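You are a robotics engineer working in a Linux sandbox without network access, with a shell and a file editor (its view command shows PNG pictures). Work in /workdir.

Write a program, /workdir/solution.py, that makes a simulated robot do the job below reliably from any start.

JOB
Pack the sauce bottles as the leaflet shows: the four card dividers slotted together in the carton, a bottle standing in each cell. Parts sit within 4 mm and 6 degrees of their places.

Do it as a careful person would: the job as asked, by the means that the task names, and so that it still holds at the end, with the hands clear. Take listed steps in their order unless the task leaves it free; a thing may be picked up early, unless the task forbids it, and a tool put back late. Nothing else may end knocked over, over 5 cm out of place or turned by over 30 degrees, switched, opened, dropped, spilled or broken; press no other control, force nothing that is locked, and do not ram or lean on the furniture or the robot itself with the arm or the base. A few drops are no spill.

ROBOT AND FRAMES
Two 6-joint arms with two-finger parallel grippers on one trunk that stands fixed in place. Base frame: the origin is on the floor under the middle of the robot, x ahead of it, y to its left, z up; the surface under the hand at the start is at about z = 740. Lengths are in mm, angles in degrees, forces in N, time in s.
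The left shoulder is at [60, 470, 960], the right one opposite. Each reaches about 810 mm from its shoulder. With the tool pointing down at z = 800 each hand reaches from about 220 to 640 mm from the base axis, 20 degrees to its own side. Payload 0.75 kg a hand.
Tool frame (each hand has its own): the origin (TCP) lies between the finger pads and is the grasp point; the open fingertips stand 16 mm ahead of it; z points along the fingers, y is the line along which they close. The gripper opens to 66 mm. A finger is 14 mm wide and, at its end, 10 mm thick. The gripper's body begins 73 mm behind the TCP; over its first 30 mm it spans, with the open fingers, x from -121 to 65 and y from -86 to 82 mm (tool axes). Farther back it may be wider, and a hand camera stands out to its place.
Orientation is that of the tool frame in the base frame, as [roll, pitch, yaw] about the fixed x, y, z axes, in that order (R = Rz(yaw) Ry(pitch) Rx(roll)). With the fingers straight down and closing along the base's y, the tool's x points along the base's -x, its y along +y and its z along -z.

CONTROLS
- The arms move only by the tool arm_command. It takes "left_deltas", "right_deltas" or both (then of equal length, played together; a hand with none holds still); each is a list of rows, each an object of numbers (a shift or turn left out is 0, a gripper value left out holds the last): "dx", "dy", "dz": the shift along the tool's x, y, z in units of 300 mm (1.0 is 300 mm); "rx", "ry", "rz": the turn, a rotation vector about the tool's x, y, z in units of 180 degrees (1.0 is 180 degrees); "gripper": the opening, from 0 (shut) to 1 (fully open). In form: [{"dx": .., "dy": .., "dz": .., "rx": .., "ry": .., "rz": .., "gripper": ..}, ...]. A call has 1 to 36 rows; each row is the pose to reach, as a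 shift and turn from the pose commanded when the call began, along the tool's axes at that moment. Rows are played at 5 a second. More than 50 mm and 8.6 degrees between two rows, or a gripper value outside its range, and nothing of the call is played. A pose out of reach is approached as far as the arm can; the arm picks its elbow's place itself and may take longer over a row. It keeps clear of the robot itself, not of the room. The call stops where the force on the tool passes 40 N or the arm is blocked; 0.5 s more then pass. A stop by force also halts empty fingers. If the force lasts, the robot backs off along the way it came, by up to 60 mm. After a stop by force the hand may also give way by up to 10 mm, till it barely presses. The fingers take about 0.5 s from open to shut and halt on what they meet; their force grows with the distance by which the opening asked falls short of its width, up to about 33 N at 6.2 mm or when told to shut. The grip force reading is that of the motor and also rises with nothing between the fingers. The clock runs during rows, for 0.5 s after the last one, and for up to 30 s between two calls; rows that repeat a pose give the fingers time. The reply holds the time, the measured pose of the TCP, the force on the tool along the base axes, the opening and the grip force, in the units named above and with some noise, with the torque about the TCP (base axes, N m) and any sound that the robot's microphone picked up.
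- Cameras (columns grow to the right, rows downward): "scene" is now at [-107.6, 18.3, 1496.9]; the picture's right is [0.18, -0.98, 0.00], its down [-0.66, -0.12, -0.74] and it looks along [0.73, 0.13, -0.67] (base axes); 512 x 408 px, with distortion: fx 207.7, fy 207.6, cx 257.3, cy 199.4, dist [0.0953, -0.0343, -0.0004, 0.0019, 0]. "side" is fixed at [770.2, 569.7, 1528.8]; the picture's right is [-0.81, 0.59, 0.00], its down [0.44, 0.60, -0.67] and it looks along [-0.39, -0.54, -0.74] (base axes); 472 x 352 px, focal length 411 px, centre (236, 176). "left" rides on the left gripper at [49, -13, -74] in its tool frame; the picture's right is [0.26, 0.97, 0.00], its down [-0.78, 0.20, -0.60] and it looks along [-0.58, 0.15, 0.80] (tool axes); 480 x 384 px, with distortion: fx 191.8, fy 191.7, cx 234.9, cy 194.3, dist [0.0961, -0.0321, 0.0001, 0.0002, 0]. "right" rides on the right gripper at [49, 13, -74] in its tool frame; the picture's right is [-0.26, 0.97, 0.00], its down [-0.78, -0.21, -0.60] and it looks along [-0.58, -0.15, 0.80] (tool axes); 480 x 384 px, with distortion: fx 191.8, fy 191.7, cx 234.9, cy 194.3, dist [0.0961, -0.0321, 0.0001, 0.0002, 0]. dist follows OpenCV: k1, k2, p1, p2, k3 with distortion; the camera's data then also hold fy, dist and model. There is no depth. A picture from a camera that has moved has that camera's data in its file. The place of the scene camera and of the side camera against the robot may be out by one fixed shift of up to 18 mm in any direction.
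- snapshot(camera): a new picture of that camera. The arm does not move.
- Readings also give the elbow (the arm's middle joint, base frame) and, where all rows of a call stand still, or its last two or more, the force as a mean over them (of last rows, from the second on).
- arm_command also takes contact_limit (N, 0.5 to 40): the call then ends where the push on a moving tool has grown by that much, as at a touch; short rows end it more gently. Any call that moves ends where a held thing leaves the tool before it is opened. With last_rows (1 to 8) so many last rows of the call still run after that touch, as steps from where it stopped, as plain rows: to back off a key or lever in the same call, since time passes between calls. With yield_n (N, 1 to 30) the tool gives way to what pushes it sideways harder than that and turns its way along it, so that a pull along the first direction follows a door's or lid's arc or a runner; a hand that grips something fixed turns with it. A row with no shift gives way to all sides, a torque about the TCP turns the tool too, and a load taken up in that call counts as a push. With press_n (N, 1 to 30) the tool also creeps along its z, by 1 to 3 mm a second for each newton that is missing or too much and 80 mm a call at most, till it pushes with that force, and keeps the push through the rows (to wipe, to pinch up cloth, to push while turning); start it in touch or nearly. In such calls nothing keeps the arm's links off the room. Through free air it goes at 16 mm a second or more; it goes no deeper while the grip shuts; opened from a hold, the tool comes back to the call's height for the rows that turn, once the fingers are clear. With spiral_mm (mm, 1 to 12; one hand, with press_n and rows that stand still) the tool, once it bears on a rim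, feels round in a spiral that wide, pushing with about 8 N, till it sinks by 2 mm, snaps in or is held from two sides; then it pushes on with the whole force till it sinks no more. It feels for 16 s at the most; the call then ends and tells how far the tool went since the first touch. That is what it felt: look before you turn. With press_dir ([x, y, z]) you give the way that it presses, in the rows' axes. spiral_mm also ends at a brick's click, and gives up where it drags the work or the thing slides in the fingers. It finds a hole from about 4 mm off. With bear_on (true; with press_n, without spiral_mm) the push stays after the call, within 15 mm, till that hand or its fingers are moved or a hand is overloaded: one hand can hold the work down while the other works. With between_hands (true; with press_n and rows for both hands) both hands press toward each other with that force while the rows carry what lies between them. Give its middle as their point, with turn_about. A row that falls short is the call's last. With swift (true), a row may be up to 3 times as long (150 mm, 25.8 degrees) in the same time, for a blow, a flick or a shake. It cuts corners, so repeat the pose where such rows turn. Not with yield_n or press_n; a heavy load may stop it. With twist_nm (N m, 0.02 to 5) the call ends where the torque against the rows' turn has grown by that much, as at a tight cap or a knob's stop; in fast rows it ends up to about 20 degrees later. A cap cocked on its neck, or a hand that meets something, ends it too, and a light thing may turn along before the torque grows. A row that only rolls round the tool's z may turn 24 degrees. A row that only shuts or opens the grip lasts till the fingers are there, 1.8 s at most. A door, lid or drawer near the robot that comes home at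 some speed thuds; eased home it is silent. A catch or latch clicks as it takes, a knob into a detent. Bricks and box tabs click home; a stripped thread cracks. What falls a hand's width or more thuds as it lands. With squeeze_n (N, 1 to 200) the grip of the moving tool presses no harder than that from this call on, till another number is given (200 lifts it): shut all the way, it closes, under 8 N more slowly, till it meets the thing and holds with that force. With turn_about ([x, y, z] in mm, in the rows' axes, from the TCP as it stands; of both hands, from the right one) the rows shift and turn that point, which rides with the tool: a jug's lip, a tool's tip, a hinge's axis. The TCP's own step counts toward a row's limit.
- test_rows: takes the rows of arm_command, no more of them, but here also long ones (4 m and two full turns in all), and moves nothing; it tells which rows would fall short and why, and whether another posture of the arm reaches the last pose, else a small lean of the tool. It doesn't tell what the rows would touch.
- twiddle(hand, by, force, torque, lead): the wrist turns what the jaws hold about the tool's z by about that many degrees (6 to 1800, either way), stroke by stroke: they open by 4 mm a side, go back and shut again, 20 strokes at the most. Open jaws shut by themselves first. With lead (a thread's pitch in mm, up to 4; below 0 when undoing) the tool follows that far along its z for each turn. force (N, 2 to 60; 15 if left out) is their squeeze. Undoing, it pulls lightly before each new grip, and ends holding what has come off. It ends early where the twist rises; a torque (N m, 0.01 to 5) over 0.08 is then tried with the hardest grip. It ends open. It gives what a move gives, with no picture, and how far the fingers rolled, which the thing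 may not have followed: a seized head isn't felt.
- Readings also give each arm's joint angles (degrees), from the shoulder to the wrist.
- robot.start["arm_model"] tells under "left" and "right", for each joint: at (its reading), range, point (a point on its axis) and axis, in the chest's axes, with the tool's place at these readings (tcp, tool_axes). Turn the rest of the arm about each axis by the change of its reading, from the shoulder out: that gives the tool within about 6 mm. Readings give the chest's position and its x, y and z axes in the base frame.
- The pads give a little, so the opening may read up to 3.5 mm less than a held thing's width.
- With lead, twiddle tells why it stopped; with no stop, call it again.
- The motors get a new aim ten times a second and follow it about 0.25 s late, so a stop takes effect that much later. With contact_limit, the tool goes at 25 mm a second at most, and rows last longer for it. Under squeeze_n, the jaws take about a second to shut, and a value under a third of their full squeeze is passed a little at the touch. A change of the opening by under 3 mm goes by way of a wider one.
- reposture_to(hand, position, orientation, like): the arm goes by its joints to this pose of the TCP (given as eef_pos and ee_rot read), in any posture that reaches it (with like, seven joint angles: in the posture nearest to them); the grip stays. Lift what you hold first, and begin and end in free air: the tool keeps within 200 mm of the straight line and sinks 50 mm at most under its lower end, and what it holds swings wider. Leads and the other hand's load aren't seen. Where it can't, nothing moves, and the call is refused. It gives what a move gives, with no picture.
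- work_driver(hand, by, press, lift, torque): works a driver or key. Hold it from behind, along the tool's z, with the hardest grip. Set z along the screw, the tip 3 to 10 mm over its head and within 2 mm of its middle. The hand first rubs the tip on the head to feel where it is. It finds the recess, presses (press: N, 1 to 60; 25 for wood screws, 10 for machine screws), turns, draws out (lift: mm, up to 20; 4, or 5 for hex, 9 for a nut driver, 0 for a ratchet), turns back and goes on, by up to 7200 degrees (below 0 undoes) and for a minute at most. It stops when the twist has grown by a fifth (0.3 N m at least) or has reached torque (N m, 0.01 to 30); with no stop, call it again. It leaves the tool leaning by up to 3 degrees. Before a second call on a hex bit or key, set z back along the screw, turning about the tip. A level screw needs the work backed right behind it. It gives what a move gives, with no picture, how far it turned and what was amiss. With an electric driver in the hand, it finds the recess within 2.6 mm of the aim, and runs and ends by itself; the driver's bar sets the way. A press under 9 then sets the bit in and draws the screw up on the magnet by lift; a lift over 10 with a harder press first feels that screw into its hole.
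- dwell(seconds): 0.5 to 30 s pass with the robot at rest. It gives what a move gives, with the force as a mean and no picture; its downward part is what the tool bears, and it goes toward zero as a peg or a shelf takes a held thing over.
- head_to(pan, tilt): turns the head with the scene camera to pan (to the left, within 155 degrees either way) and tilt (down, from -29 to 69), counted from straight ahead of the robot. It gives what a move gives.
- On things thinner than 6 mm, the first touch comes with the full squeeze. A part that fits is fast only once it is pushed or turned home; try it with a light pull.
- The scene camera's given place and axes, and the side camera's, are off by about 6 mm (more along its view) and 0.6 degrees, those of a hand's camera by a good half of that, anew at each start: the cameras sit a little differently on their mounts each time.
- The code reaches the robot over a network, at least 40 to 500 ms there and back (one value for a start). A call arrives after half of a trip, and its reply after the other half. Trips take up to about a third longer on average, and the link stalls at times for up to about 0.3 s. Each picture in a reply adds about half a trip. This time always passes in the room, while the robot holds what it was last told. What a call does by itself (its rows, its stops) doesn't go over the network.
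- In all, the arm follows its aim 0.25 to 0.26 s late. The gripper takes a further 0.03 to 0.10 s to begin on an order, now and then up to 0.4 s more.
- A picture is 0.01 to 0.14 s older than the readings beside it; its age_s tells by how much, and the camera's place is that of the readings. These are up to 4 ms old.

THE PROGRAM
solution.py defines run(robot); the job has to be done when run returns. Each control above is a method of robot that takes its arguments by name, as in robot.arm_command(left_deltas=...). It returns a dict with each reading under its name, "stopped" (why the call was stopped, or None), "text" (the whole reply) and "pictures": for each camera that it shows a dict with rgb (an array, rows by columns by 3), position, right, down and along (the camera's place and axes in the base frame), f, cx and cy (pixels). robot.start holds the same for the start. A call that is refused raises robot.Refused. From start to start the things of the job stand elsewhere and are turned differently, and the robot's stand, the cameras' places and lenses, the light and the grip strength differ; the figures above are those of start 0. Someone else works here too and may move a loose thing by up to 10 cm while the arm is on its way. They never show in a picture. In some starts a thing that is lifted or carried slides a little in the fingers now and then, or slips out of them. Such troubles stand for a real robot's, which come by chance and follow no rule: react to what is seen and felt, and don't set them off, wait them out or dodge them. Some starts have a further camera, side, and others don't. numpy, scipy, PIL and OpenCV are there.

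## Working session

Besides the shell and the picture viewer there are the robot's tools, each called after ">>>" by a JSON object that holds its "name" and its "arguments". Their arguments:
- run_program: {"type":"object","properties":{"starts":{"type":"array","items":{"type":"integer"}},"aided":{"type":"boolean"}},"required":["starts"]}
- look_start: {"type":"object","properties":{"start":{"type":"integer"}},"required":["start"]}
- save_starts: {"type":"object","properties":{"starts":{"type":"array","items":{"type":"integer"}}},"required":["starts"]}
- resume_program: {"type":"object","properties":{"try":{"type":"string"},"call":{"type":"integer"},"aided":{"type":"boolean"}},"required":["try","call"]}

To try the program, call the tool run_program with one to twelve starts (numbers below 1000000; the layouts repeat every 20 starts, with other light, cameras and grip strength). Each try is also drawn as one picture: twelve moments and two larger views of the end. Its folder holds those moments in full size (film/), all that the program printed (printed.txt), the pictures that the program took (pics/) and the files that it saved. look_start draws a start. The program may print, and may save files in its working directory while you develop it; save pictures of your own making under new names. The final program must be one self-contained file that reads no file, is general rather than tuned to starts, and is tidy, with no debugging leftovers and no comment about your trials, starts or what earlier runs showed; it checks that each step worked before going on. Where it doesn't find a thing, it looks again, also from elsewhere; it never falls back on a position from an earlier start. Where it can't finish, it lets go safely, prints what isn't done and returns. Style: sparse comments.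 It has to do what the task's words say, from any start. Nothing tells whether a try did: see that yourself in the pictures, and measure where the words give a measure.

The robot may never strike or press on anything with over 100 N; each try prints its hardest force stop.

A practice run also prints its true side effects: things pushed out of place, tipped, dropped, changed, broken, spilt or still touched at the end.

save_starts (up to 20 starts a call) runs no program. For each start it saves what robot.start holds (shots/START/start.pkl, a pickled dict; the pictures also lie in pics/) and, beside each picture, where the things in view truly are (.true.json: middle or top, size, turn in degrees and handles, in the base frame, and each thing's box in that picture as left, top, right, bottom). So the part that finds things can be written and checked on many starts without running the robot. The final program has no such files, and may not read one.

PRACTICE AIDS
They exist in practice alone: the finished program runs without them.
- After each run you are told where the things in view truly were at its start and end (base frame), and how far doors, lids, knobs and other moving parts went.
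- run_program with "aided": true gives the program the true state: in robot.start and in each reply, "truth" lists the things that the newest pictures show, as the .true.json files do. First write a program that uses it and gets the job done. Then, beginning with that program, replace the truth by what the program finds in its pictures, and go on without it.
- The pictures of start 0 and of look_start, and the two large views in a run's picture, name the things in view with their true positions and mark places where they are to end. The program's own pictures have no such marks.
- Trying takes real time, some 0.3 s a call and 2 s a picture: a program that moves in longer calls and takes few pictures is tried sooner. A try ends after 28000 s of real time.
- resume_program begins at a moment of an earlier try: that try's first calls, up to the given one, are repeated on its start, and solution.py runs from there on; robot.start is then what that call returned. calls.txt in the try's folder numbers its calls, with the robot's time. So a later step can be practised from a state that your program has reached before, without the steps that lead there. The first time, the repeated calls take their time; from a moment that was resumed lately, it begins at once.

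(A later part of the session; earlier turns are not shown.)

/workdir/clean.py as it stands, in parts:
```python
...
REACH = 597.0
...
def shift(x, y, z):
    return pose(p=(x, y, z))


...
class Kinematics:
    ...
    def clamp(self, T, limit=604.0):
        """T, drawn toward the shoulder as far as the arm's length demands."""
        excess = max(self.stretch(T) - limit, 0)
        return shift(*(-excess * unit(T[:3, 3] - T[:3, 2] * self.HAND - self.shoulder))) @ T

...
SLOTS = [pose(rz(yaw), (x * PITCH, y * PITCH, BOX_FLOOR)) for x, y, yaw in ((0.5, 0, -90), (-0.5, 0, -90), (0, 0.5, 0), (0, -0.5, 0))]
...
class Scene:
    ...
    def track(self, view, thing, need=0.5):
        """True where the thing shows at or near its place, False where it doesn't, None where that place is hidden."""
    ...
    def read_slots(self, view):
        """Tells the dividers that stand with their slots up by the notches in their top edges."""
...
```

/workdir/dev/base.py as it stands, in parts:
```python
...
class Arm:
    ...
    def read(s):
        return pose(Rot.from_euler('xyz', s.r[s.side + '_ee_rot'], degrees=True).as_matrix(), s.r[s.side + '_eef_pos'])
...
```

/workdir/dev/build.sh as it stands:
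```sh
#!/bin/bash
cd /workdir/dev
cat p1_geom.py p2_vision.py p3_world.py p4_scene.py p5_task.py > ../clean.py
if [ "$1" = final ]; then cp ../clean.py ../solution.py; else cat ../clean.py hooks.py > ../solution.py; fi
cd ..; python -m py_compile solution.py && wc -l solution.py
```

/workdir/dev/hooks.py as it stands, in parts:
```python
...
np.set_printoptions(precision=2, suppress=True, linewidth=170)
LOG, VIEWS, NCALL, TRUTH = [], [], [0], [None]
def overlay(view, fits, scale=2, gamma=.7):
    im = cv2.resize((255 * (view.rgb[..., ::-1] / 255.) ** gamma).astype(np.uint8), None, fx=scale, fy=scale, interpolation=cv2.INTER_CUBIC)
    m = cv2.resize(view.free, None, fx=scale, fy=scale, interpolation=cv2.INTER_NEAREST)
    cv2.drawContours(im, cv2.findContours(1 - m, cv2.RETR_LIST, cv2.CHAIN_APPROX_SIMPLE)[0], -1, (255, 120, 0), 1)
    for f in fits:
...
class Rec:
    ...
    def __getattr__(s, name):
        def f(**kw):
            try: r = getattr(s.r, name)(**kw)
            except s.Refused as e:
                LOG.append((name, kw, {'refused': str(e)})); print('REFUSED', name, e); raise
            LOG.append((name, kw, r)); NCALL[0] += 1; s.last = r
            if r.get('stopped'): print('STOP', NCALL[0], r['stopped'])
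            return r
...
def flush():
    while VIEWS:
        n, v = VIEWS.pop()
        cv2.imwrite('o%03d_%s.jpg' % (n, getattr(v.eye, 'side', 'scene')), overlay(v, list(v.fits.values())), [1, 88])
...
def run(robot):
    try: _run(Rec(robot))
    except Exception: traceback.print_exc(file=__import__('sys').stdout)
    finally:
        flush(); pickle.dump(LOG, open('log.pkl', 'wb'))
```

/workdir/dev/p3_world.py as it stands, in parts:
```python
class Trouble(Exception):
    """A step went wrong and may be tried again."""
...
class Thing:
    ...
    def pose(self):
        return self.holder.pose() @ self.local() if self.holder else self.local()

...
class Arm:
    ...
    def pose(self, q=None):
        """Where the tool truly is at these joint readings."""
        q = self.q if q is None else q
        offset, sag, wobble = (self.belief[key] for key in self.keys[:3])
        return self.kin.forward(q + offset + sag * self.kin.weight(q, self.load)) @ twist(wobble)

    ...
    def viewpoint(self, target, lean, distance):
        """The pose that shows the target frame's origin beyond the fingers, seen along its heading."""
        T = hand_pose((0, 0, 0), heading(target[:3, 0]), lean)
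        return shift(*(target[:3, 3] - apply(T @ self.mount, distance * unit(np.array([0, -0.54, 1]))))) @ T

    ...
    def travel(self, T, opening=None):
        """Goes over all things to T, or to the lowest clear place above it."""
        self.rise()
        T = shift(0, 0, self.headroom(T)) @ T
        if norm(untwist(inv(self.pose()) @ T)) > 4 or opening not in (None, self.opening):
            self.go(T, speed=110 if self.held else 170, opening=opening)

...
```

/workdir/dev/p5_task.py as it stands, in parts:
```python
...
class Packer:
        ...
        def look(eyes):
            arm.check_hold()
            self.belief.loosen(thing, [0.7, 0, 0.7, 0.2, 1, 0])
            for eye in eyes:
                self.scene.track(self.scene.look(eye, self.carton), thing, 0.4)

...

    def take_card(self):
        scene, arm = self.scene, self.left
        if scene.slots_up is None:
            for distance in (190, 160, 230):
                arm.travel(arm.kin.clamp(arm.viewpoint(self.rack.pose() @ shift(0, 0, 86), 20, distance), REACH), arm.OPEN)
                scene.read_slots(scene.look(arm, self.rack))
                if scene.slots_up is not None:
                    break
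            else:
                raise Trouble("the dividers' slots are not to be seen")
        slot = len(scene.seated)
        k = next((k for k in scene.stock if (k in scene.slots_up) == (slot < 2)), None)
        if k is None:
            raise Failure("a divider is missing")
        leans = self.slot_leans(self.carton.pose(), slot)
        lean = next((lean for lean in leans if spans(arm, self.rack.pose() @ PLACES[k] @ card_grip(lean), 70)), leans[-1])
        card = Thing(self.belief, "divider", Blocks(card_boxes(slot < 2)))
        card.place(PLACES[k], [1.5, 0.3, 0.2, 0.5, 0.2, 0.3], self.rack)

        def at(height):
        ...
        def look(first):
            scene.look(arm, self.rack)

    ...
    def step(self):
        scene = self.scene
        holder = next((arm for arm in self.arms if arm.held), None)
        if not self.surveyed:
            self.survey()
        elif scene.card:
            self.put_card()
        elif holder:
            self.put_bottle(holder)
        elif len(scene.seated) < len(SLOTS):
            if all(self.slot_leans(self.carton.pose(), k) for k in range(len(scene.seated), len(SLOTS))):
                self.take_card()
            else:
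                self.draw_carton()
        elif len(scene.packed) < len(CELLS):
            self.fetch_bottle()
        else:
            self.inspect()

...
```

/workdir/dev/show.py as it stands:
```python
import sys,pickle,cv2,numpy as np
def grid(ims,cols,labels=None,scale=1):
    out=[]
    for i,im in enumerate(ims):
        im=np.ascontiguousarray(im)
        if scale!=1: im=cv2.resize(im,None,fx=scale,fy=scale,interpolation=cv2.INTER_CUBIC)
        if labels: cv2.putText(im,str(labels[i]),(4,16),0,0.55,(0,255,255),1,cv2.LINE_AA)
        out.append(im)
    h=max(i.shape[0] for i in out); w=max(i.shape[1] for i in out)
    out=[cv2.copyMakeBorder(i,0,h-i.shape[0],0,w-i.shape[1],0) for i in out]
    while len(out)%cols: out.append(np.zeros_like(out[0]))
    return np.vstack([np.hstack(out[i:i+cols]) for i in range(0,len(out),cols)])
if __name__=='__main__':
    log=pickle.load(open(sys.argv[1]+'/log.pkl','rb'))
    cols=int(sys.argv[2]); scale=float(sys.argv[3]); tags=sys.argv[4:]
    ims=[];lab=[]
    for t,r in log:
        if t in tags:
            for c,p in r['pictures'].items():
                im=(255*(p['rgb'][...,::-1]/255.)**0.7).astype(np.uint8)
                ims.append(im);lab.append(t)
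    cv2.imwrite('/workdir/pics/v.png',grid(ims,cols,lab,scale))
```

>>> {"name": "run_program", "arguments": {"starts": [6], "aided": true}}

```text
start 6: the program ran to its end; ended at 5 s after 4 calls; force stops 0; side effects: none; picture: runs/006_start6/film.png
truly, at the start (base frame, mm): bottle carton middle [417.0, 15.0, 792.0], turned -79.0 degrees; card divider middle [336.0, 201.0, 786.0], turned -82.0 degrees; card divider middle [380.0, 206.0, 786.0], turned -82.0 degrees; card divider middle [425.0, 212.0, 786.0], turned -82.0 degrees; card divider middle [469.0, 218.0, 786.0], turned -82.0 degrees; sauce bottle middle [414.0, -162.0, 788.0], turned 97.0 degrees; sauce bottle middle [391.0, -256.0, 788.0], turned 144.0 degrees; sauce bottle middle [477.0, -340.0, 788.0], turned -92.0 degrees; sauce bottle middle [538.0, -286.0, 788.0], turned -111.0 degrees; sauce bottle middle [330.0, -359.0, 788.0], turned -174.0 degrees; sauce bottle middle [561.0, -134.0, 788.0], turned -96.0 degrees; sauce bottle middle [346.0, -155.0, 788.0], turned -180.0 degrees; sauce bottle middle [280.0, -215.0, 788.0], turned 40.0 degrees; sauce bottle middle [484.0, -191.0, 788.0], turned 40.0 degrees; divider holder middle [402.0, 209.0, 755.0], turned -82.0 degrees; lock lead middle [368.0, 394.0, 743.0]
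truly, at the end (base frame, mm): bottle carton middle [417.0, 15.0, 792.0], turned -79.0 degrees; card divider middle [336.0, 201.0, 786.0], turned -82.0 degrees; card divider middle [380.0, 206.0, 786.0], turned -82.0 degrees; card divider middle [425.0, 212.0, 786.0], turned -82.0 degrees; card divider middle [469.0, 218.0, 786.0], turned -82.0 degrees; sauce bottle middle [414.0, -162.0, 788.0], turned 97.0 degrees; sauce bottle middle [391.0, -256.0, 788.0], turned 144.0 degrees; sauce bottle middle [477.0, -340.0, 788.0], turned -92.0 degrees; sauce bottle middle [538.0, -286.0, 788.0], turned -111.0 degrees; sauce bottle middle [330.0, -359.0, 788.0], turned -174.0 degrees; sauce bottle middle [561.0, -134.0, 788.0], turned -96.0 degrees; sauce bottle middle [346.0, -155.0, 788.0], turned -180.0 degrees; sauce bottle middle [280.0, -215.0, 788.0], turned 40.0 degrees; sauce bottle middle [484.0, -191.0, 788.0], turned 40.0 degrees; lock lead middle [368.0, 394.0, 743.0]; lock lead middle [368.0, 490.0, 743.0]
  mount left 1 [-1.18  2.74 -3.56  0.01 -0.11 -0.  ]
  mount right 1 [ 3.57 -2.9  -0.87  0.07  0.33  0.27]
== survey [] t=3
 [4] view scene
     carton   [375. 220. 740.] sc 0.36 n 857 d [ 30.8  10.6 -59.7   0.1   0.9   2.4]
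     carton   [390.  25. 740.] sc 0.85 n 584 d [11.7  5.  -8.3  0.1 -0.   4.1]
     carton   [390.  25. 740.] sc 0.85 n 584 d [11.7  5.  -8.3  0.1 -0.   4.1]
     rack     [380. 220. 740.] sc 0.27 n 622 d [-21.9  15.2   0.    0.1   0.1  -0.6]
     rack     [380. 220. 740.] sc 0.87 n 463 d [-1.4  0.6 -0.1 -0.   0.1  0.6]
     rack     [380. 220. 740.] sc 0.87 n 463 d [-1.4  0.6 -0.1 -0.   0.1  0.6]
     bottle   [ 317. -349.  740.] sc 0.85 n 179 d [-0.8 -0.4  0.5 -0.1  0.1  0. ]
     bottle   [ 262. -203.  740.] sc 0.79 n 175 d [ 3.8 -1.5 -0.4  0.  -0.  -0. ]
     bottle   [ 371. -241.  740.] sc 0.77 n 178 d [ 5.1 -2.  -0.8  0.  -0.  -0. ]
     bottle   [ 392. -149.  740.] sc 0.78 n 180 d [ 3.6  0.5 -0.3  0.1  0.  -0. ]
     bottle   [ 326. -142.  740.] sc 0.78 n 177 d [ 2.4 -0.6 -0.6 -0.  -0.1 -0. ]
     bottle   [ 516. -269.  740.] sc 0.86 n 179 d [ 2.9 -0.9 -0.4  0.  -0.  -0. ]
     bottle   [ 462. -176.  740.] sc 0.86 n 165 d [ 3.3 -0.9 -0.6  0.  -0.  -0. ]
     bottle   [ 538. -118.  740.] sc 0.87 n 179 d [ 1.7  0.9 -0.3  0.   0.   0. ]
     bottle   [ 456. -322.  740.] sc 0.86 n 177 d [ 3.9 -4.8 -0.4 -0.  -0.   0. ]
Traceback (most recent call last):
  File "solution.py", line 1473, in run
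    try: _run(Rec(robot))
         ~~~~^^^^^^^^^^^^
  File "solution.py", line 1402, in run
    Packer(robot).work()
    ~~~~~~~~~~~~~~~~~~^^
  File "solution.py", line 1388, in work
    self.step()
    ~~~~~~~~~^^
  File "solution.py", line 1359, in step
    self.take_card()
    ~~~~~~~~~~~~~~^^
  File "solution.py", line 1437, in <lambda>
    setattr(cls, name, lambda *a, **k: f(old, *a, **k))
                                       ~^^^^^^^^^^^^^^
  File "solution.py", line 1466, in _
    print('==', n, [getattr(x, 'side', None) or (x.at.round() if isinstance(x, Thing) else x) for x in a], 't=%.0f' % s.robot.last['time_s'])
                                                                                                                      ~~~~~~~~~~~~^^^^^^^^^^
KeyError: 'time_s'
```

```bash
cd /workdir; python - <<'E'
p='/workdir/dev/hooks.py'; s=open(p).read()
s=s.replace("LOG, VIEWS, NCALL, TRUTH = [], [], [0], [None]","""LOG, VIEWS, NCALL, TRUTH = [], [], [0], [None]
_print, _out = print, open('dev.txt', 'w')
def print(*a, **k):
    _print(*a, file=_out); _out.flush()
    if not str(a[0]).startswith((' ', '==')): _print('[%d]' % NCALL[0], *a)""")
s=s.replace("NCALL[0] += 1; s.last = r","NCALL[0] += 1; s.last = r if 'time_s' in r else s.last")
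s=s.replace("traceback.print_exc(file=__import__('sys').stdout)","print(traceback.format_exc()[-900:])")
open(p,'w').write(s)
p='/workdir/dev/p5_task.py'; s=open(p).read()
a=s.index("        if scene.slots_up is None:\n            for distance"); b=s.index("        slot = len(scene.seated)\n        k = next")
s=s[:a]+s[b:]
s=s.replace('''    def take_card(self):''','''    def study_rack(self):
        scene, arm = self.scene, self.left
        for distance in (190, 160, 230):
            arm.travel(arm.kin.clamp(arm.viewpoint(self.rack.pose() @ shift(0, 0, 86), 20, distance), REACH), arm.OPEN)
            view = scene.look(arm, self.rack)
            scene.read_slots(view)
            scene.track(view, self.carton, 0.65)
            if scene.slots_up is not None:
                return
        raise Trouble("the dividers' slots are not to be seen")

    def take_card(self):''')
s=s.replace('''        elif len(scene.seated) < len(SLOTS):
            if all(''','''        elif scene.slots_up is None:
            self.study_rack()
        elif len(scene.seated) < len(SLOTS):
            if all(''')
open(p,'w').write(s)
E
dev/build.sh
```

```text
1485 solution.py
```

>>> {"name": "run_program", "arguments": {"starts": [6], "aided": true}}

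```text
start 6: the program ran to its end; ended at 609 s after 407 calls; force stops 1, the hardest at 40 N; side effects: divider is still touched; picture: runs/007_start6/film.png
truly, at the start (base frame, mm): bottle carton middle [417.0, 15.0, 792.0], turned -79.0 degrees; card divider middle [336.0, 201.0, 786.0], turned -82.0 degrees; card divider middle [380.0, 206.0, 786.0], turned -82.0 degrees; card divider middle [425.0, 212.0, 786.0], turned -82.0 degrees; card divider middle [469.0, 218.0, 786.0], turned -82.0 degrees; sauce bottle middle [414.0, -162.0, 788.0], turned 97.0 degrees; sauce bottle middle [391.0, -256.0, 788.0], turned 144.0 degrees; sauce bottle middle [477.0, -340.0, 788.0], turned -92.0 degrees; sauce bottle middle [538.0, -286.0, 788.0], turned -111.0 degrees; sauce bottle middle [330.0, -359.0, 788.0], turned -174.0 degrees; sauce bottle middle [561.0, -134.0, 788.0], turned -96.0 degrees; sauce bottle middle [346.0, -155.0, 788.0], turned -180.0 degrees; sauce bottle middle [280.0, -215.0, 788.0], turned 40.0 degrees; sauce bottle middle [484.0, -191.0, 788.0], turned 40.0 degrees; divider holder middle [402.0, 209.0, 755.0], turned -82.0 degrees; lock lead middle [368.0, 394.0, 743.0]
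truly, at the end (base frame, mm): bottle carton middle [524.0, -168.0, 792.0], turned -98.0 degrees; card divider middle [547.0, -172.0, 784.0], turned -98.0 degrees; card divider middle [501.0, -166.0, 784.0], turned -98.0 degrees; card divider middle [255.0, 392.0, 1062.0], turned -27.0 degrees; card divider middle [466.0, 230.0, 786.0], turned -83.0 degrees; sauce bottle middle [402.0, -171.0, 788.0], turned 81.0 degrees; sauce bottle middle [391.0, -256.0, 788.0], turned 144.0 degrees; sauce bottle middle [477.0, -340.0, 788.0], turned -92.0 degrees; sauce bottle middle [533.0, -303.0, 788.0], turned -127.0 degrees; sauce bottle middle [330.0, -359.0, 788.0], turned -174.0 degrees; sauce bottle middle [553.0, -271.0, 788.0], turned -126.0 degrees; sauce bottle middle [346.0, -155.0, 788.0], turned -180.0 degrees; sauce bottle middle [280.0, -215.0, 788.0], turned 40.0 degrees; sauce bottle middle [474.0, -260.0, 788.0], turned 37.0 degrees; lock lead middle [368.0, 394.0, 743.0]; lock lead middle [368.0, 490.0, 743.0]
[104] Looking again: the divider doesn't go in.
[142] Looking again: the divider doesn't go in.
[186] Looking again: the divider doesn't go in.
[223] STOP 223 stopped in row 4 (left hand): the force on the tool passed its limit at 40 N (the readings are from after the stop); the commanded pose is now the measured one
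[223] Looking again: the left arm stopped: stopped in row 4 (left hand): the force on the tool passed its limit at 40 N (the readings are from after the stop); the commanded pose is now the measured one.
[235] Looking again: the carton isn't where it was.
[247] Looking again: the carton isn't where it was.
[301] Looking again: the divider doesn't go in.
[354] Looking again: the divider doesn't go in.
[404] Looking again: the divider doesn't go in.
[407] not done
```

```bash
cd /workdir; sed -n 18,215p runs/007_start6/dev.txt | cut -c1-130
```

```text
     bottle   [ 536. -118.  740.] sc 0.87 n 179 d [ 4.   0.6 -0.2  0.  -0.  -0. ]
     bottle   [ 456. -323.  740.] sc 0.84 n 178 d [ 4.1 -3.8 -0.3 -0.  -0.   0. ]
 [5] l go [379. 240. 933.] miss [-1.5  0.8 -6.5] 0.7deg gap 66.1 F [-6.  4. -0.]
  mount left 2 [-1.19  2.76 -3.55  0.03 -0.11 -0.  ]
 [6] view left
     rack     [375. 224. 740.] sc 0.94 n 510 d [17.5 28.6 -1.2  2.  -0.3 -2.3]
  slots [np.float32(0.8764801), np.float32(1.5092075), np.float32(0.030639648), np.float32(0.021311283)] [0, 1]
     carton   [401.  27. 740.] sc 0.77 n 399 d [-1.7  0.5 -5.4  1.3  0.2  0.7]
== take_card [] t=10
 [7] l go [322. 210. 877.] miss [-3.5  1.6 -4.4] 1.4deg gap 27.8 F [ 2. -0.  3.]
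 [8] view left
     rack     [389. 219. 740.] sc 0.91 n 390 d [ 0.2  2.5  1.2 -0.2  0.3 -0.1]
 [9] l go [323. 209. 844.] miss [-1.6  0.9 -1.7] 0.8deg gap 27.8 F [-1. -1.  3.]
 [10] view left
     rack     [390. 218. 740.] sc 0.92 n 235 d [ 0.8  0.1  0.9 -0.   0.  -0.1]
 [11] l go [324. 209. 844.] miss [-1.7  1.  -1.3] 0.5deg gap 27.8 F [ 1. -1. -4.]
 [12] l go [324. 209. 816.] miss [-0.5  0.8 -2. ] 0.6deg gap 27.8 F [ 1. -0.  4.]
 [13] l grip 0 gap 2.0
 [14] l go [324. 208. 784.] miss [-0.1  1.  -2.2] 0.7deg gap 2.0 F [ 1.  1. -6.]
 [15] l go [324. 210. 867.] miss [-1.5  0.2  0.4] 0.6deg gap 2.0 F [ 1. -0. -4.]
== put_card [] t=23
 [16] r go [ 308. -148. 1027.] miss [-1.5 -0.8 -8.3] 1.2deg gap 66.2 F [ 0. -1.  4.]
 [17] l go [426.  28. 866.] miss [ 0.4  2.7 -5. ] 1.1deg gap 2.0 F [-8.  8. -0.]
  mount right 2 [ 3.47 -2.97 -0.87  0.03  0.4   0.29]
 [18] view right
     carton   [403.  24. 740.] sc 0.71 n 379 d [  5.8 -10.8  -7.6  -0.2   0.7  -0.9]
     divider  [427.  30. 861.] sc 0.27 n 136 d [ 0.3 -4.8 -1.2 -0.4  0.7  1.5]
     divider  [427.  30. 861.] sc 0.28 n 134 d [-0.6 -4.1 -1.9 -0.8  1.1  2.2]
 [19] view left
     carton   [405.  23. 740.] sc 0.96 n 222 d [ 7.7 -1.2  3.  -0.  -0.  -0.1]
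     divider  [420.  26. 858.] sc 0.45 n  39 d [-0.  -0.3 -0.1 -0.2  0.  -0.1]
     divider  [420.  26. 858.] sc 0.45 n  38 d [ 0.2 -0.3 -0.1 -0.2 -0.2 -0.1]
 [20] l go [429.  26. 834.] miss [-1.4  0.6 -3.4] 0.5deg gap 2.0 F [-1. -0.  3.]
  mount right 3 [ 3.43 -3.   -0.87  0.01  0.43  0.29]
 [21] view right
     carton   [406.  21. 740.] sc 0.90 n 305 d [-0.1 -0.  -0.2  0.   0.4  0.5]
     divider  [428.  27. 831.] sc 0.17 n 117 d [ 0.9 -0.2  0.7 -0.1  0.5  0.4]
     divider  [428.  27. 831.] sc 0.19 n 118 d [ 1.3 -0.3  1.1 -0.2  0.3  1. ]
 [22] view left
     carton   [407.  21. 740.] sc 0.97 n 202 d [-0.2 -0.1  0.3  0.1  0.3  0. ]
     divider  [428.  27. 831.] sc 0.43 n  29 d [-0.  0. -0.  0.  0. -0.]
     divider  [428.  27. 831.] sc 0.52 n  32 d [ 0.6 -2.  -0.8 -1.5 -0.5 -0.2]
 [23] l go [430.  26. 834.] miss [-0.1  0.6 -1.9] 0.0deg gap 2.0 F [-8.  8. -1.]
 [24] l go [430.  26. 816.] miss [-0.  -0.2 -1.4] 0.4deg gap 2.0 F [ 1. -1.  3.]
 [25] l go [430.  26. 794.] miss [ 1.2  0.1 -1.4] 0.2deg gap 2.0 F [ 1. -0.  3.]
 [26] l go [430.  26. 774.] miss [ 0.3 -1.  -0.8] 0.3deg gap 2.0 F [ 1. -0.  2.]
 [27] l go [430.  26. 754.] miss [ 0.2 -1.  -1.7] 0.2deg gap 2.0 F [ 1. -0.  4.]
 [28] l go [430.  26. 745.] miss [-0.1 -0.8  1.1] 0.3deg gap 2.0 F [ 1. -0.  6.]
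 [29] l grip 12 gap 11.8
 [30] l go [429.  26. 869.] miss [-1.  -0.1 -6.8] 0.9deg gap 11.8 F [ 2. -1. -4.]
 [31] view right
     carton   [407.  21. 740.] sc 0.89 n 316 d [ 0.3 -0.1  0.2  0.   0.1  0.4]
     divider  [431.  26. 744.] sc 0.35 n  94 d [ 0.1  0.  -0.1 -0.  -0.7  0.1]
     divider  [431.  26. 744.] sc 0.35 n  94 d [ 0.1  0.1 -0.3 -0.2 -0.7  0.2]
 [32] view left
     carton   [408.  21. 740.] sc 0.95 n 204 d [ 0.5 -1.7  0.8 -0.  -0.  -0.2]
     divider  [431.  25. 744.] sc 0.83 n  56 d [-0.1 -0.1 -1.1  0.5  0.4 -0.2]
   trail [[0.37, 1.51, 1.07, 0.1, 0.37, 0.45], [-0.33, 0.44, 0.09, -0.44, -0.06, -0.52]]
== take_card [] t=44
 [33] l go [428.  27. 878.] miss [ 0.4  1.2 -5.1] 0.7deg gap 11.8 F [ 1.  1. -5.]
 [34] l go [371. 210. 877.] miss [ 3.1 -2.3  2.1] 0.4deg gap 27.6 F [ 6. -6. -2.]
 [35] view left
     rack     [393. 214. 740.] sc 0.91 n 327 d [ 1.8 -3.1 -0.5 -0.   0.2 -0.7]
 [36] l go [370. 209. 844.] miss [-0.3  0.3  0.5] 0.1deg gap 27.6 F [-0.  1.  3.]
 [37] view left
     rack     [392. 213. 740.] sc 0.87 n 257 d [-1.1  0.5  0.4  0.   0.2 -0. ]
 [38] l go [370. 209. 816.] miss [ 1.3 -1.2  1.5] 0.4deg gap 27.6 F [ 1. -1.  4.]
 [39] l go [370. 209. 816.] miss [-0.3  0.  -0.4] 0.1deg gap 27.6 F [ 1. -0.  2.]
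 [40] l grip 0 gap 1.9
 [41] l go [370. 209. 782.] miss [ 1.2 -1.4  1.1] 0.2deg gap 1.9 F [ 1.  0. -4.]
 [42] l go [372. 208. 867.] miss [-1.2 -0.9  0.9] 0.5deg gap 1.9 F [ 1. -1. -4.]
== put_card [] t=59
 [43] r go [ 316. -154. 1027.] miss [-1.2 -1.4 -5.8] 0.8deg gap 66.2 F [-6. -2. -2.]
 [44] l go [386.  15. 866.] miss [-2.4  1.9 -2.5] 0.6deg gap 1.9 F [-5.  8.  0.]
 [45] view right
     carton   [408.  20. 740.] sc 0.94 n 312 d [-0.8  2.7  1.7  0.3  0.1  0.3]
     divider  [384.  17. 864.] sc 0.75 n  64 d [ 2.  -0.9  2.6 -0.5 -1.3  1.1]
 [46] view left
     carton   [409.  20. 740.] sc 0.94 n 334 d [ 1.7 -0.3  0.7 -0.1 -0.3  0.2]
     divider  [384.  13. 867.] sc 0.78 n  33 d [ 0.7 -1.5  0.4 -0.9  0.  -0.7]
 [47] l go [387.  15. 834.] miss [-1.4 -1.1 -2.5] 0.3deg gap 1.9 F [ 1. -2.  2.]
 [48] view right
     carton   [409.  20. 740.] sc 0.87 n 337 d [-0.3  1.1  0.3  0.2 -0.   0.1]
     divider  [385.  14. 832.] sc 0.61 n  60 d [-1.5 -0.4 -1.   0.2  1.2 -0. ]
     divider  [385.  14. 832.] sc 0.63 n  59 d [-2.6  0.5 -1.3  0.5  1.6  0.2]
 [49] view left
     carton   [409.  20. 740.] sc 0.95 n 286 d [-0.6  0.7  0.   0.3  0.  -0.2]
     divider  [384.  16. 830.] sc 0.75 n  31 d [ 0.2  0.  -0.2  0.  -0.2  0. ]
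 [50] l go [387.  15. 834.] miss [-1.5  0.9 -5.5] 0.7deg gap 1.9 F [  7. -10.  -1.]
 [51] l go [387.  15. 834.] miss [-1.   0.8 -3.1] 0.4deg gap 1.9 F [ 4. -6. -3.]
 [52] l go [387.  15. 834.] miss [ 1.   1.  -0.9] 0.3deg gap 1.9 F [ 2. -1. -4.]
 [53] l go [387.  15. 834.] miss [ 1.4 -1.2  2.3] 0.4deg gap 1.9 F [ 0.  0. -4.]
 [54] l go [387.  15. 834.] miss [-0.6 -0.7 -0.8] 0.1deg gap 1.9 F [ 0. -1.  3.]
 [55] l go [387.  15. 816.] miss [-0.8 -0.4  0. ] 0.3deg gap 1.9 F [ 1. -1.  2.]
 [56] l go [387.  15. 794.] miss [-0.8  0.1 -0. ] 0.2deg gap 1.9 F [ 0. -1.  4.]
 [57] l go [387.  15. 774.] miss [-1.1  0.2  0.2] 0.2deg gap 1.9 F [ 1. -1.  4.]
 [58] l go [387.  15. 754.] miss [-0.7  0.3 -0.4] 0.1deg gap 1.9 F [ 1. -1.  3.]
 [59] l go [387.  15. 745.] miss [-0.8  0.   0.9] 0.1deg gap 1.9 F [2. 0. 5.]
 [60] l grip 12 gap 12.0
 [61] l go [385.  16. 872.] miss [-0.2 -0.4 -1. ] 0.2deg gap 12.0 F [ 1. -1. -5.]
 [62] view right
     carton   [409.  20. 740.] sc 0.86 n 372 d [-0.5  0.8  0.1 -0.   0.   0.1]
     divider  [386.  15. 744.] sc 0.76 n  78 d [ 0.6  0.2  0.7 -0.2 -0.4  0.2]
 [63] view left
     carton   [409.  20. 740.] sc 0.84 n 201 d [-0.5 -0.5  0.6  0.1  0.2 -0.2]
     divider  [387.  15. 745.] sc 0.68 n  58 d [-0.1  0.1 -0.3 -0.1 -0.2 -0.2]
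     divider  [387.  15. 745.] sc 0.68 n  58 d [-0.6  0.2 -0.2 -0.  -0.4 -0.2]
   trail [[0.37, 1.98, 1.17, 0.14, 0.2, 0.3], [-0.23, 0.58, 0.03, -0.12, -0.12, -0.38]]
== take_card [] t=82
 [64] l go [385.  16. 878.] miss [ 0.4 -0.  -0.6] 0.1deg gap 12.0 F [ 1.  0. -4.]
 [65] l go [415. 215. 877.] miss [ 0.  -0.8  3.9] 0.4deg gap 27.6 F [ 6. -6. -2.]
 [66] view left
     rack     [393. 213. 740.] sc 0.94 n 246 d [ 2.9 -0.8  0.3  0.1 -0.2 -0. ]
 [67] l go [416. 215. 844.] miss [ 0.3 -0.3  1.3] 0.4deg gap 27.6 F [ 1. -1.  4.]
 [68] view left
     rack     [393. 212. 740.] sc 0.94 n 210 d [ 1.1  0.1  0.5 -0.   0.1 -0. ]
 [69] l go [416. 214. 816.] miss [ 0.4 -0.1  0.9] 0.4deg gap 27.6 F [1. 0. 3.]
 [70] l grip 0 gap 1.8
 [71] l go [416. 216. 781.] miss [ 1.3 -1.3  1. ] 0.2deg gap 1.8 F [ 0. -0. -5.]
 [72] l go [417. 214. 867.] miss [ 0.3 -1.   1.3] 0.4deg gap 1.8 F [ 1. -1. -4.]
== put_card [] t=96
 [73] r go [ 318. -155. 1027.] miss [-1.5 -1.1 -1.3] 0.4deg gap 66.2 F [ 0.  1. -3.]
 [74] l go [404.  42. 866.] miss [ 0.9  1.7 -1.5] 0.6deg gap 1.8 F [-6. 10. -0.]
 [75] view right
     carton   [409.  20. 740.] sc 0.84 n 438 d [0.1 0.5 0.2 0.1 0.  0.1]
     divider  [405.  44. 865.] sc 0.64 n 125 d [-4.1  0.1  0.2 -0.3  0.7  0. ]
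     divider  [405.  44. 865.] sc 0.63 n 126 d [-4.8 -0.3  0.6 -0.3  0.6  0. ]
 [76] view left
     carton   [410.  19. 740.] sc 0.84 n 283 d [-0.1 -1.6  0.4 -0.3  0.2 -0.2]
     divider  [402.  43. 865.] sc 0.43 n  41 d [ 0.   0.2 -0.   0.2 -0.   0.2]
     divider  [402.  43. 865.] sc 0.45 n  41 d [ 1.1  0.3  0.4  0.3 -0.5  0.2]
 [77] l go [405.  42. 834.] miss [-0.2  1.4 -0.5] 0.7deg gap 1.8 F [ 0. -0.  3.]
 [78] view right
     carton   [410.  19. 740.] sc 0.88 n 366 d [ 0.1 -0.1 -0.1 -0.1  0.   0. ]
     divider  [405.  43. 834.] sc 0.55 n  97 d [-0.1 -0.1  0.8 -0.2  0.1  0. ]
     divider  [405.  43. 834.] sc 0.63 n  89 d [-1.  -1.2  1.7 -0.8  0.6  0.2]
 [79] view left
     carton   [410.  19. 740.] sc 0.82 n 256 d [-0.1 -0.3  0.8 -0.   0.1  0.1]
     divider  [404.  43. 834.] sc 0.42 n  39 d [ 0.2  0.  -0.3  0.1 -0.2 -0. ]
     divider  [404.  43. 834.] sc 0.63 n  31 d [ 1.2 -3.5 -1.9 -2.6 -0.7 -0.2]
 [80] l go [405.  42. 834.] miss [ 0.6 -0.4  0.7] 0.3deg gap 1.8 F [-7. 11. -0.]
 [81] l go [405.  42. 816.] miss [ 1.2 -1.3  6.5] 1.0deg gap 1.9 F [-2.  0. 10.]
 [82] l go [405.  42. 834.] miss [ 0.3  1.3 -3.5] 0.3deg gap 1.8 F [ 0. -2. -4.]
 [83] view right
     carton   [410.  19. 740.] sc 0.88 n 356 d [ 0.2  0.  -0.2 -0.   0.1  0.1]
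     divider  [405.  43. 831.] sc 0.55 n  72 d [-2.7  1.3  2.6  0.5  1.8  0.4]
     divider  [405.  43. 831.] sc 0.58 n  61 d [-2.3  1.4  3.3  1.   1.6  0.7]
 [84] view left
     carton   [410.  19. 740.] sc 0.84 n 253 d [ 0.1  0.9  0.9  0.1  0.  -0.1]
     divider  [402.  43. 834.] sc 0.39 n  39 d [ 0.  -0.  -0.1  0.  -0.1  0.1]
     divider  [402.  43. 834.] sc 0.59 n  33 d [-0.6 -3.  -1.2 -2.2 -1.2 -0.4]
 [85] l go [405.  42. 834.] miss [-0.1 -0.4  0.7] 0.3deg gap 1.8 F [-6. 10. -1.]
 [86] l go [405.  42. 816.] miss [ 0.9 -1.   7.4] 0.7deg gap 1.9 F [ 1. -5. 14.]
 [87] l go [405.  42. 834.] miss [-0.5 -2.   2.8] 0.3deg gap 1.8 F [-1.  1. -3.]
 [88] view right
     carton   [410.  19. 740.] sc 0.88 n 364 d [ 1.2  0.1 -0.  -0.   0.  -0.1]
     divider  [405.  40. 837.] sc 0.41 n  73 d [-1.6  1.4  1.6  0.5  1.8  0.6]
     divider  [405.  40. 837.] sc 0.59 n  64 d [-0.1  4.1  2.5  3.   1.6  0.7]
 [89] view left
     carton   [411.  19. 740.] sc 0.83 n 249 d [ 0.7  0.8  0.3  0.1  0.  -0.2]
     divider  [404.  44. 840.] sc 0.36 n  39 d [ 0.1  0.1 -0.2  0.1 -0.  -0.1]
     divider  [404.  44. 840.] sc 0.58 n  35 d [ 2.2 -4.1 -1.1 -3.  -2.  -0.9]
 [90] l go [407.  42. 834.] miss [-1.4  1.  -1.2] 0.4deg gap 1.8 F [  6. -12.   1.]
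 [91] l go [407.  42. 834.] miss [-1.3  1.  -1.5] 0.4deg gap 1.8 F [ 0. -2. -2.]
 [92] l go [407.  42. 834.] miss [ 1.2 -0.9 -0.7] 0.3deg gap 1.8 F [ 1. -3. -4.]
 [93] l go [407.  42. 834.] miss [-1.4  2.1 -2.4] 0.6deg gap 1.8 F [  7. -12.  -1.]
 [94] l go [407.  42. 834.] miss [ 0.5 -0.2 -1.5] 0.2deg gap 1.8 F [ 2. -2. -4.]
 [95] l go [407.  42. 816.] miss [ 1.2 -1.9  9.6] 0.9deg gap 1.8 F [-5.  4. 12.]
 [96] l go [407.  42. 834.] miss [ 1.6 -2.5  4.2] 0.5deg gap 1.8 F [-2.  3. -3.]
 [97] view right
     carton   [412.  20. 740.] sc 0.88 n 365 d [-0.2 -0.1 -0.2 -0.   0.  -0. ]
     divider  [409.  40. 838.] sc 0.50 n  63 d [-3.4  1.5  1.4  0.5  2.9  0.8]
     divider  [409.  40. 838.] sc 0.58 n  64 d [-2.5  3.3  1.7  2.5  2.   1. ]
 [98] view left
     carton   [412.  19. 740.] sc 0.87 n 238 d [0.  1.5 0.5 0.2 0.1 0. ]
     divider  [404.  39. 841.] sc 0.48 n  33 d [ 0.  -0.2  0.1 -0.  -0.3  0.1]
     divider  [404.  39. 841.] sc 0.62 n  33 d [ 2.5 -1.1 -0.8 -1.  -2.  -0.4]
 [99] l go [407.  42. 834.] miss [-1.   0.2 -0.5] 0.3deg gap 1.8 F [  7. -10.   0.]
 [100] l go [407.  42. 834.] miss [-1.   0.5 -1.5] 0.3deg gap 1.8 F [  7. -12.   0.]
 [101] l go [407.  42. 834.] miss [ 0.9 -1.6  1.1] 0.3deg gap 1.8 F [ 2. -4. -3.]
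 [102] l go [407.  42. 834.] miss [-0.5  1.2 -1.5] 0.3deg gap 1.8 F [  7. -13.  -1.]
 [103] l go [407.  42. 834.] miss [-0.1 -0.4  2.1] 0.2deg gap 1.8 F [-2.  1. -4.]
 [104] l go [407.  42. 816.] miss [ 0.8 -1.1  9.6] 0.8deg gap 1.9 F [ 1. -4. 14.]
Looking again: the divider doesn't go in.
== recover [] t=131
 [105] l go [408.  41. 867.] miss [-0.4  0.8 -3.1] 0.2deg gap 1.8 F [ 0. -2. -4.]
== survey [] t=132
 [106] l go [ 253.  381. 1020.] miss [-0.6  1.   5.2] 1.1deg gap 1.8 F [-0. -2. -4.]
 [107] r go [ 280. -380. 1082.] miss [ 2.  -0.4 -1. ] 0.5deg gap 66.2 F [-5. -1. -4.]
 [109] view scene
     carton   [412.  20. 740.] sc 0.79 n 623 d [-1.5  2.  -0.8  0.   0.  -1. ]
     rack     [394. 212. 740.] sc 0.86 n 435 d [-1.2 -0.9  0.7 -0.   0.1 -0.6]
     bottle   [ 321. -356.  740.] sc 0.78 n 179 d [ 0.7 -1.   0.3 -0.   0.   0. ]
     bottle   [ 273. -212.  740.] sc 0.72 n 175 d [ 0.9 -0.6 -0.5  0.  -0.1  0. ]
     bottle   [ 383. -253.  740.] sc 0.80 n 179 d [ 0.7 -0.5 -0.3  0.  -0.   0. ]
     bottle   [ 340. -153.  740.] sc 0.76 n 176 d [ 0.8 -0.4 -0.3  0.  -0.   0. ]
     bottle   [ 405. -159.  740.] sc 0.81 n 162 d [ 0.5 -0.3 -0.2  0.1  0.   0. ]
     bottle   [ 527. -281.  740.] sc 0.87 n 178 d [ 0.5 -0.3 -0.3  0.   0.   0. ]
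```

```bash
cd /workdir/runs/007_start6; python ../../dev/g.py 2 0.8 o018_right.jpg o019_left.jpg o078_right.jpg o079_left.jpg; cat ../../dev/g.py
```

```text
import sys,cv2,glob
sys.path.insert(0,'/workdir/dev')
from show import grid
cols=int(sys.argv[1]); sc=float(sys.argv[2])
fs=[f for a in sys.argv[3:] for f in sorted(glob.glob(a))]
ims=[cv2.resize(cv2.imread(f),None,fx=sc,fy=sc,interpolation=cv2.INTER_AREA if sc<1 else cv2.INTER_CUBIC) for f in fs]
cv2.imwrite('/workdir/pics/v.png',grid(ims,cols,[f.split('/')[-1][:-4] for f in fs]))
```

View /workdir/pics/v.png

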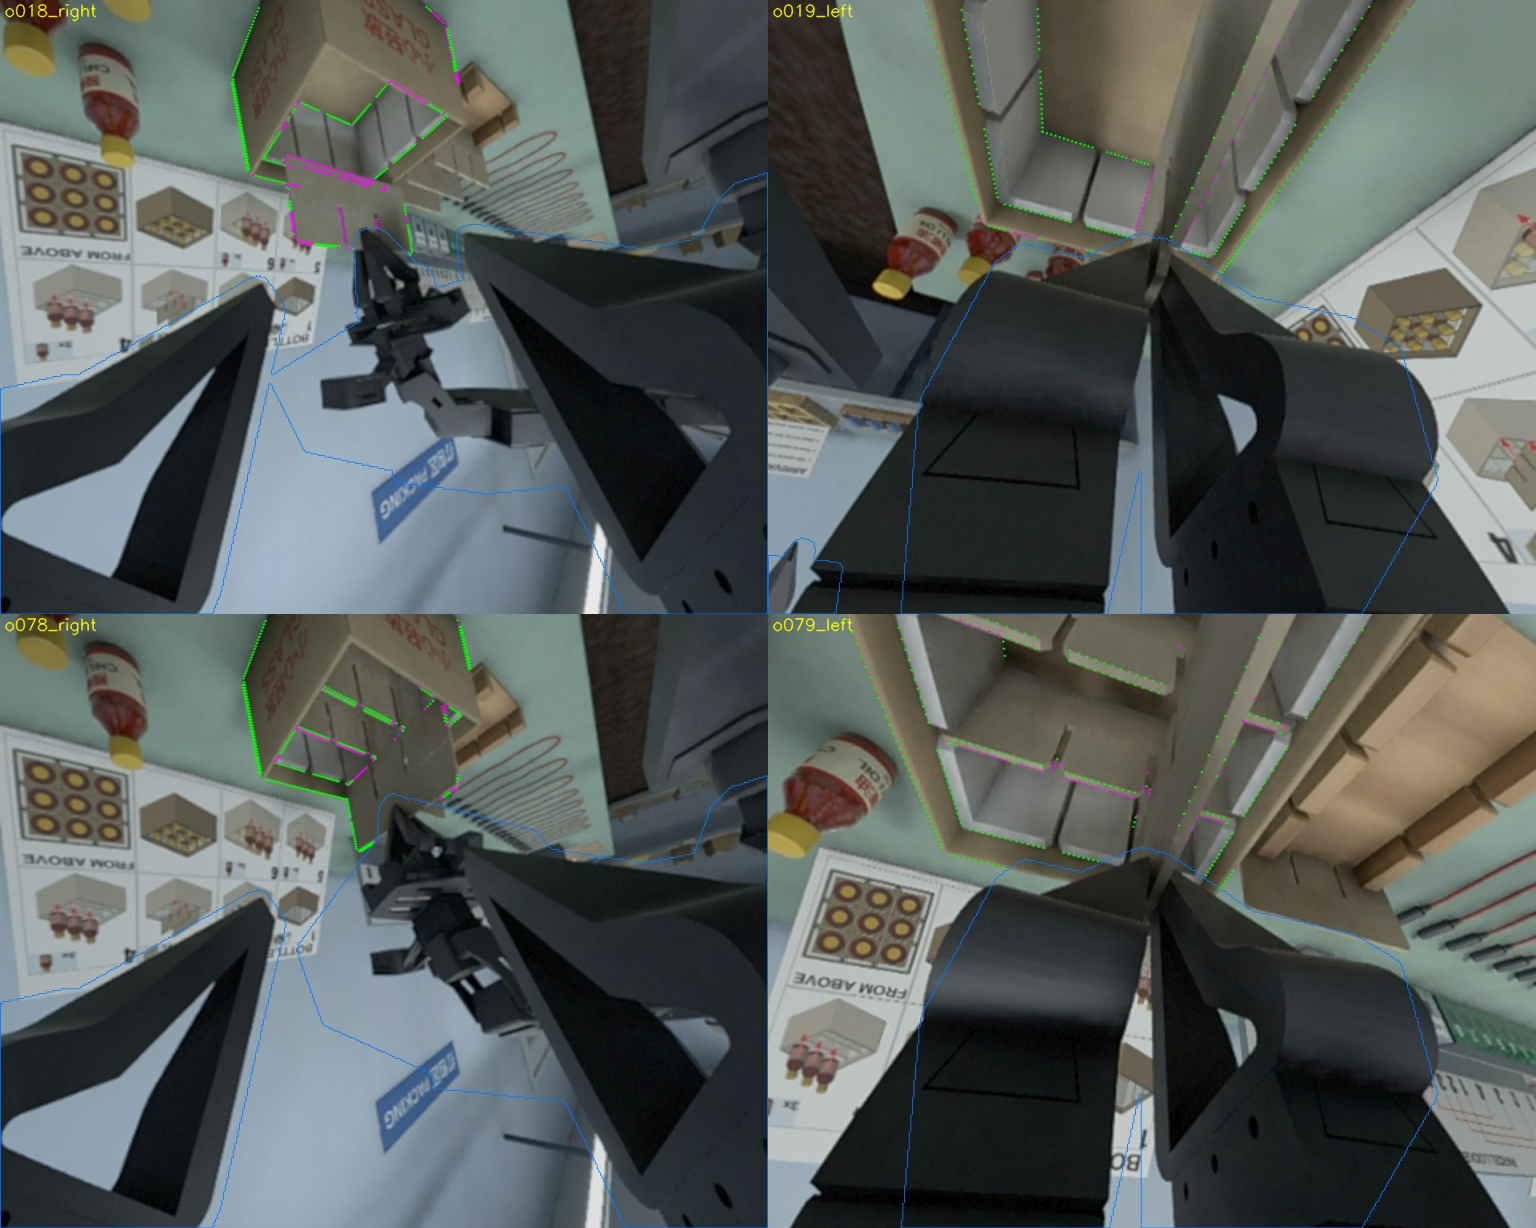

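```bash
cd /workdir; cat > dev/tr.py <<'E'
import pickle,sys,numpy as np
np.set_printoptions(precision=1,suppress=True,linewidth=160)
log=pickle.load(open(sys.argv[1]+'/log.pkl','rb')); log=[l for l in log if 'refused' not in l[2]]
a,b=int(sys.argv[2]),int(sys.argv[3]); kind=sys.argv[4] if len(sys.argv)>4 else 'card'
for n in range(a,b+1):
    name,kw,r=log[n]; tr=r.get('truth') or []
    box=[t for t in tr if 'carton' in t['name']]
    if not box: print(n,name,'-'); continue
    box=box[0]; yaw=(box['yaw']+45)%90-45; c,s=np.cos(np.radians(yaw)),np.sin(np.radians(yaw)); out=[]
    for t in tr:
        if kind in t['name'] and 'carton' not in t['name'] and 'holder' not in t['name']:
            d=np.subtract(t['centre'],box['centre'])
            if np.hypot(*d[:2])<70: out.append('(%.1f %.1f z%.0f y%d t%d)'%(c*d[0]+s*d[1],-s*d[0]+c*d[1],t['centre'][2],(t['yaw']-yaw+45)%90-45,t['tilt']))
    print(n,name[:8],box['centre'][:2],yaw,*out)
E
python dev/tr.py runs/007_start6 17 29;  python dev/tr.py runs/007_start6 74 104; grep -n "^\s*\[2[0-2][0-9]\]" runs/007_start6/dev.txt | sed -n 14,26p | cut -c1-130
```

```text
17 arm_comm [417.0, 15.0] 11.0 (14.9 3.2 z897 y0 t1)
18 snapshot [417.0, 15.0] 11.0 (15.9 3.0 z897 y0 t1)
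19 snapshot [417.0, 15.0] 11.0 (15.7 2.0 z897 y0 t1)
20 arm_comm [417.0, 15.0] 11.0 (22.7 1.7 z870 y0 t0)
21 snapshot [417.0, 15.0] 11.0 (22.7 1.7 z870 y0 t0)
22 snapshot [417.0, 15.0] 11.0 (22.7 1.7 z870 y0 t0)
23 arm_comm [417.0, 15.0] 11.0 (23.5 0.5 z871 y0 t1)
24 arm_comm [417.0, 15.0] 11.0 (23.5 0.5 z854 y0 t1)
25 arm_comm [418.0, 15.0] 11.0 (23.5 0.5 z831 y0 t1)
26 arm_comm [418.0, 15.0] 11.0 (22.5 0.7 z812 y0 t1)
27 arm_comm [417.0, 15.0] 11.0 (22.5 0.7 z791 y0 t1)
28 arm_comm [417.0, 15.0] 11.0 (22.5 0.7 z785 y0 t1)
29 arm_comm [417.0, 15.0] 11.0 (22.5 0.7 z784 y0 t0)
74 arm_comm [416.0, 17.0] 11.0 (22.4 -0.3 z784 y0 t0) (-22.4 0.3 z784 y0 t0) (-2.1 25.9 z903 y1 t179)
75 snapshot [416.0, 17.0] 11.0 (22.4 -0.3 z784 y0 t0) (-22.4 0.3 z784 y0 t0) (-2.3 24.9 z903 y1 t179)
76 snapshot [416.0, 17.0] 11.0 (22.4 -0.3 z784 y0 t0) (-22.4 0.3 z784 y0 t0) (-2.3 24.9 z903 y1 t179)
77 arm_comm [416.0, 17.0] 11.0 (22.4 -0.3 z784 y0 t0) (-22.4 0.3 z784 y0 t0) (-0.3 24.5 z872 y1 t179)
78 snapshot [416.0, 17.0] 11.0 (22.4 -0.3 z784 y0 t0) (-22.4 0.3 z784 y0 t0) (-0.3 24.5 z872 y1 t179)
79 snapshot [416.0, 17.0] 11.0 (22.4 -0.3 z784 y0 t0) (-22.4 0.3 z784 y0 t0) (-0.3 24.5 z871 y1 t179)
80 arm_comm [416.0, 17.0] 11.0 (22.4 -0.3 z784 y0 t0) (-22.4 0.3 z784 y0 t0) (-0.3 24.5 z875 y0 t177)
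81 arm_comm [416.0, 17.0] 11.0 (22.4 -0.3 z784 y0 t0) (-22.4 0.3 z784 y0 t0) (-1.5 23.7 z862 y1 t177)
82 arm_comm [416.0, 17.0] 11.0 (22.4 -0.3 z784 y0 t0) (-22.4 0.3 z784 y0 t0) (0.1 26.5 z870 y1 t177)
83 snapshot [416.0, 17.0] 11.0 (22.4 -0.3 z784 y0 t0) (-22.4 0.3 z784 y0 t0) (0.1 26.5 z870 y1 t177)
84 snapshot [416.0, 17.0] 11.0 (22.4 -0.3 z784 y0 t0) (-22.4 0.3 z784 y0 t0) (0.1 26.5 z871 y1 t177)
85 arm_comm [417.0, 17.0] 11.0 (22.4 -0.3 z784 y0 t0) (-23.1 1.4 z784 y0 t0) (1.0 26.3 z873 y0 t175)
86 arm_comm [417.0, 17.0] 11.0 (22.4 -0.3 z784 y0 t0) (-22.2 1.3 z784 y0 t0) (1.0 26.3 z862 y0 t175)
87 arm_comm [417.0, 17.0] 11.0 (22.4 -0.3 z784 y0 t0) (-22.2 1.3 z784 y0 t0) (-0.1 25.5 z875 y0 t175)
88 snapshot [417.0, 17.0] 11.0 (22.4 -0.3 z784 y0 t0) (-22.2 1.3 z784 y0 t0) (-0.1 25.5 z875 y0 t175)
89 snapshot [417.0, 17.0] 11.0 (22.4 -0.3 z784 y0 t0) (-22.2 1.3 z784 y0 t0) (0.8 25.3 z876 y0 t175)
90 arm_comm [417.0, 17.0] 11.0 (22.4 -0.3 z784 y0 t0) (-22.2 1.3 z784 y0 t0) (-0.5 28.6 z870 y0 t175)
91 arm_comm [417.0, 17.0] 11.0 (22.4 -0.3 z784 y0 t0) (-22.2 1.3 z784 y0 t0) (-0.5 28.6 z869 y0 t175)
92 arm_comm [417.0, 17.0] 11.0 (22.4 -0.3 z784 y0 t0) (-22.2 1.3 z784 y0 t0) (1.0 26.3 z870 y0 t175)
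93 arm_comm [417.0, 17.0] 11.0 (22.4 -0.3 z784 y0 t0) (-22.2 1.3 z784 y0 t0) (-0.4 29.6 z869 y0 t175)
94 arm_comm [417.0, 17.0] 11.0 (22.5 0.7 z784 y0 t0) (-23.1 1.4 z784 y0 t0) (1.2 27.3 z869 y0 t175)
95 arm_comm [417.0, 17.0] 11.0 (22.5 0.7 z784 y0 t0) (-22.2 1.3 z784 y0 t0) (-0.1 25.5 z862 y0 t175)
96 arm_comm [417.0, 17.0] 11.0 (22.5 0.7 z784 y0 t0) (-22.2 1.3 z784 y0 t0) (1.8 25.1 z875 y0 t175)
97 snapshot [417.0, 17.0] 11.0 (22.5 0.7 z784 y0 t0) (-22.2 1.3 z784 y0 t0) (1.8 25.1 z875 y0 t175)
98 snapshot [417.0, 17.0] 11.0 (22.5 0.7 z784 y0 t0) (-22.2 1.3 z784 y0 t0) (1.8 25.1 z876 y0 t175)
99 arm_comm [417.0, 18.0] 11.0 (23.3 -0.5 z784 y0 t0) (-22.4 0.3 z784 y0 t0) (0.2 27.5 z870 y-1 t174)
100 arm_comm [417.0, 18.0] 11.0 (23.3 -0.5 z784 y0 t0) (-22.4 0.3 z784 y0 t0) (0.2 27.5 z869 y-1 t174)
101 arm_comm [418.0, 17.0] 11.0 (22.5 0.7 z784 y0 t0) (-23.1 1.4 z784 y0 t0) (1.0 26.3 z871 y-1 t175)
102 arm_comm [418.0, 17.0] 11.0 (22.5 0.7 z784 y0 t0) (-22.2 1.3 z784 y0 t0) (0.6 29.4 z869 y0 t174)
103 arm_comm [418.0, 17.0] 11.0 (22.5 0.7 z784 y0 t0) (-22.2 1.3 z784 y0 t0) (0.2 27.5 z872 y0 t175)
104 arm_comm [418.0, 18.0] 11.0 (22.4 -0.3 z784 y0 t0) (-22.4 0.3 z784 y0 t0) (0.2 27.5 z862 y0 t175)
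427: [213] l go [461.  62. 834.] miss [ 3.3 -3.   8.1] 1.0deg gap 2.1 F [ 2. -7. 24.]
428: [214] l go [461.  62. 816.] miss [ 6.1 -4.7 24. ] 3.2deg gap 2.6 F [-4.  3. 38.]
429: [215] l go [461.  62. 834.] miss [ 4.6 -3.7  6.5] 1.4deg gap 2.3 F [-6.  3. 24.]
430: [216] view right
433: [217] view left
437: [218] l go [480.  59. 834.] miss [-1.7 -4.   7.8] 0.7deg gap 2.6 F [-15.   9.  28.]
438: [219] l go [480.  59. 834.] miss [-1.5 -4.4  7.2] 1.0deg gap 2.4 F [-5. -9. 34.]
439: [220] l go [480.  59. 834.] miss [-0.9 -3.2  7.3] 0.8deg gap 2.1 F [-4. -6. 33.]
440: [221] l go [480.  59. 834.] miss [-0.7 -2.9  7.1] 0.8deg gap 2.1 F [-6. -1. 32.]
441: [222] l go [480.  59. 834.] miss [-0.7 -3.6  6.8] 0.5deg gap 2.2 F [-16.  10.  30.]
445: [224] l go [482.  56. 870.] miss [-11.    2.7 -16.4] 3.7deg gap 2.0 F [ 2. -2. -4.]
447: [225] l go [471.  59. 869.] miss [-10.4  -2.4  -9.5] 3.1deg gap 2.0 F [ 3. -6. -3.]
448: [226] l go [ 236.  374. 1058.] miss [-5.4  2.3 -3.5] 4.6deg gap 2.0 F [ 0. -2. -4.]
```

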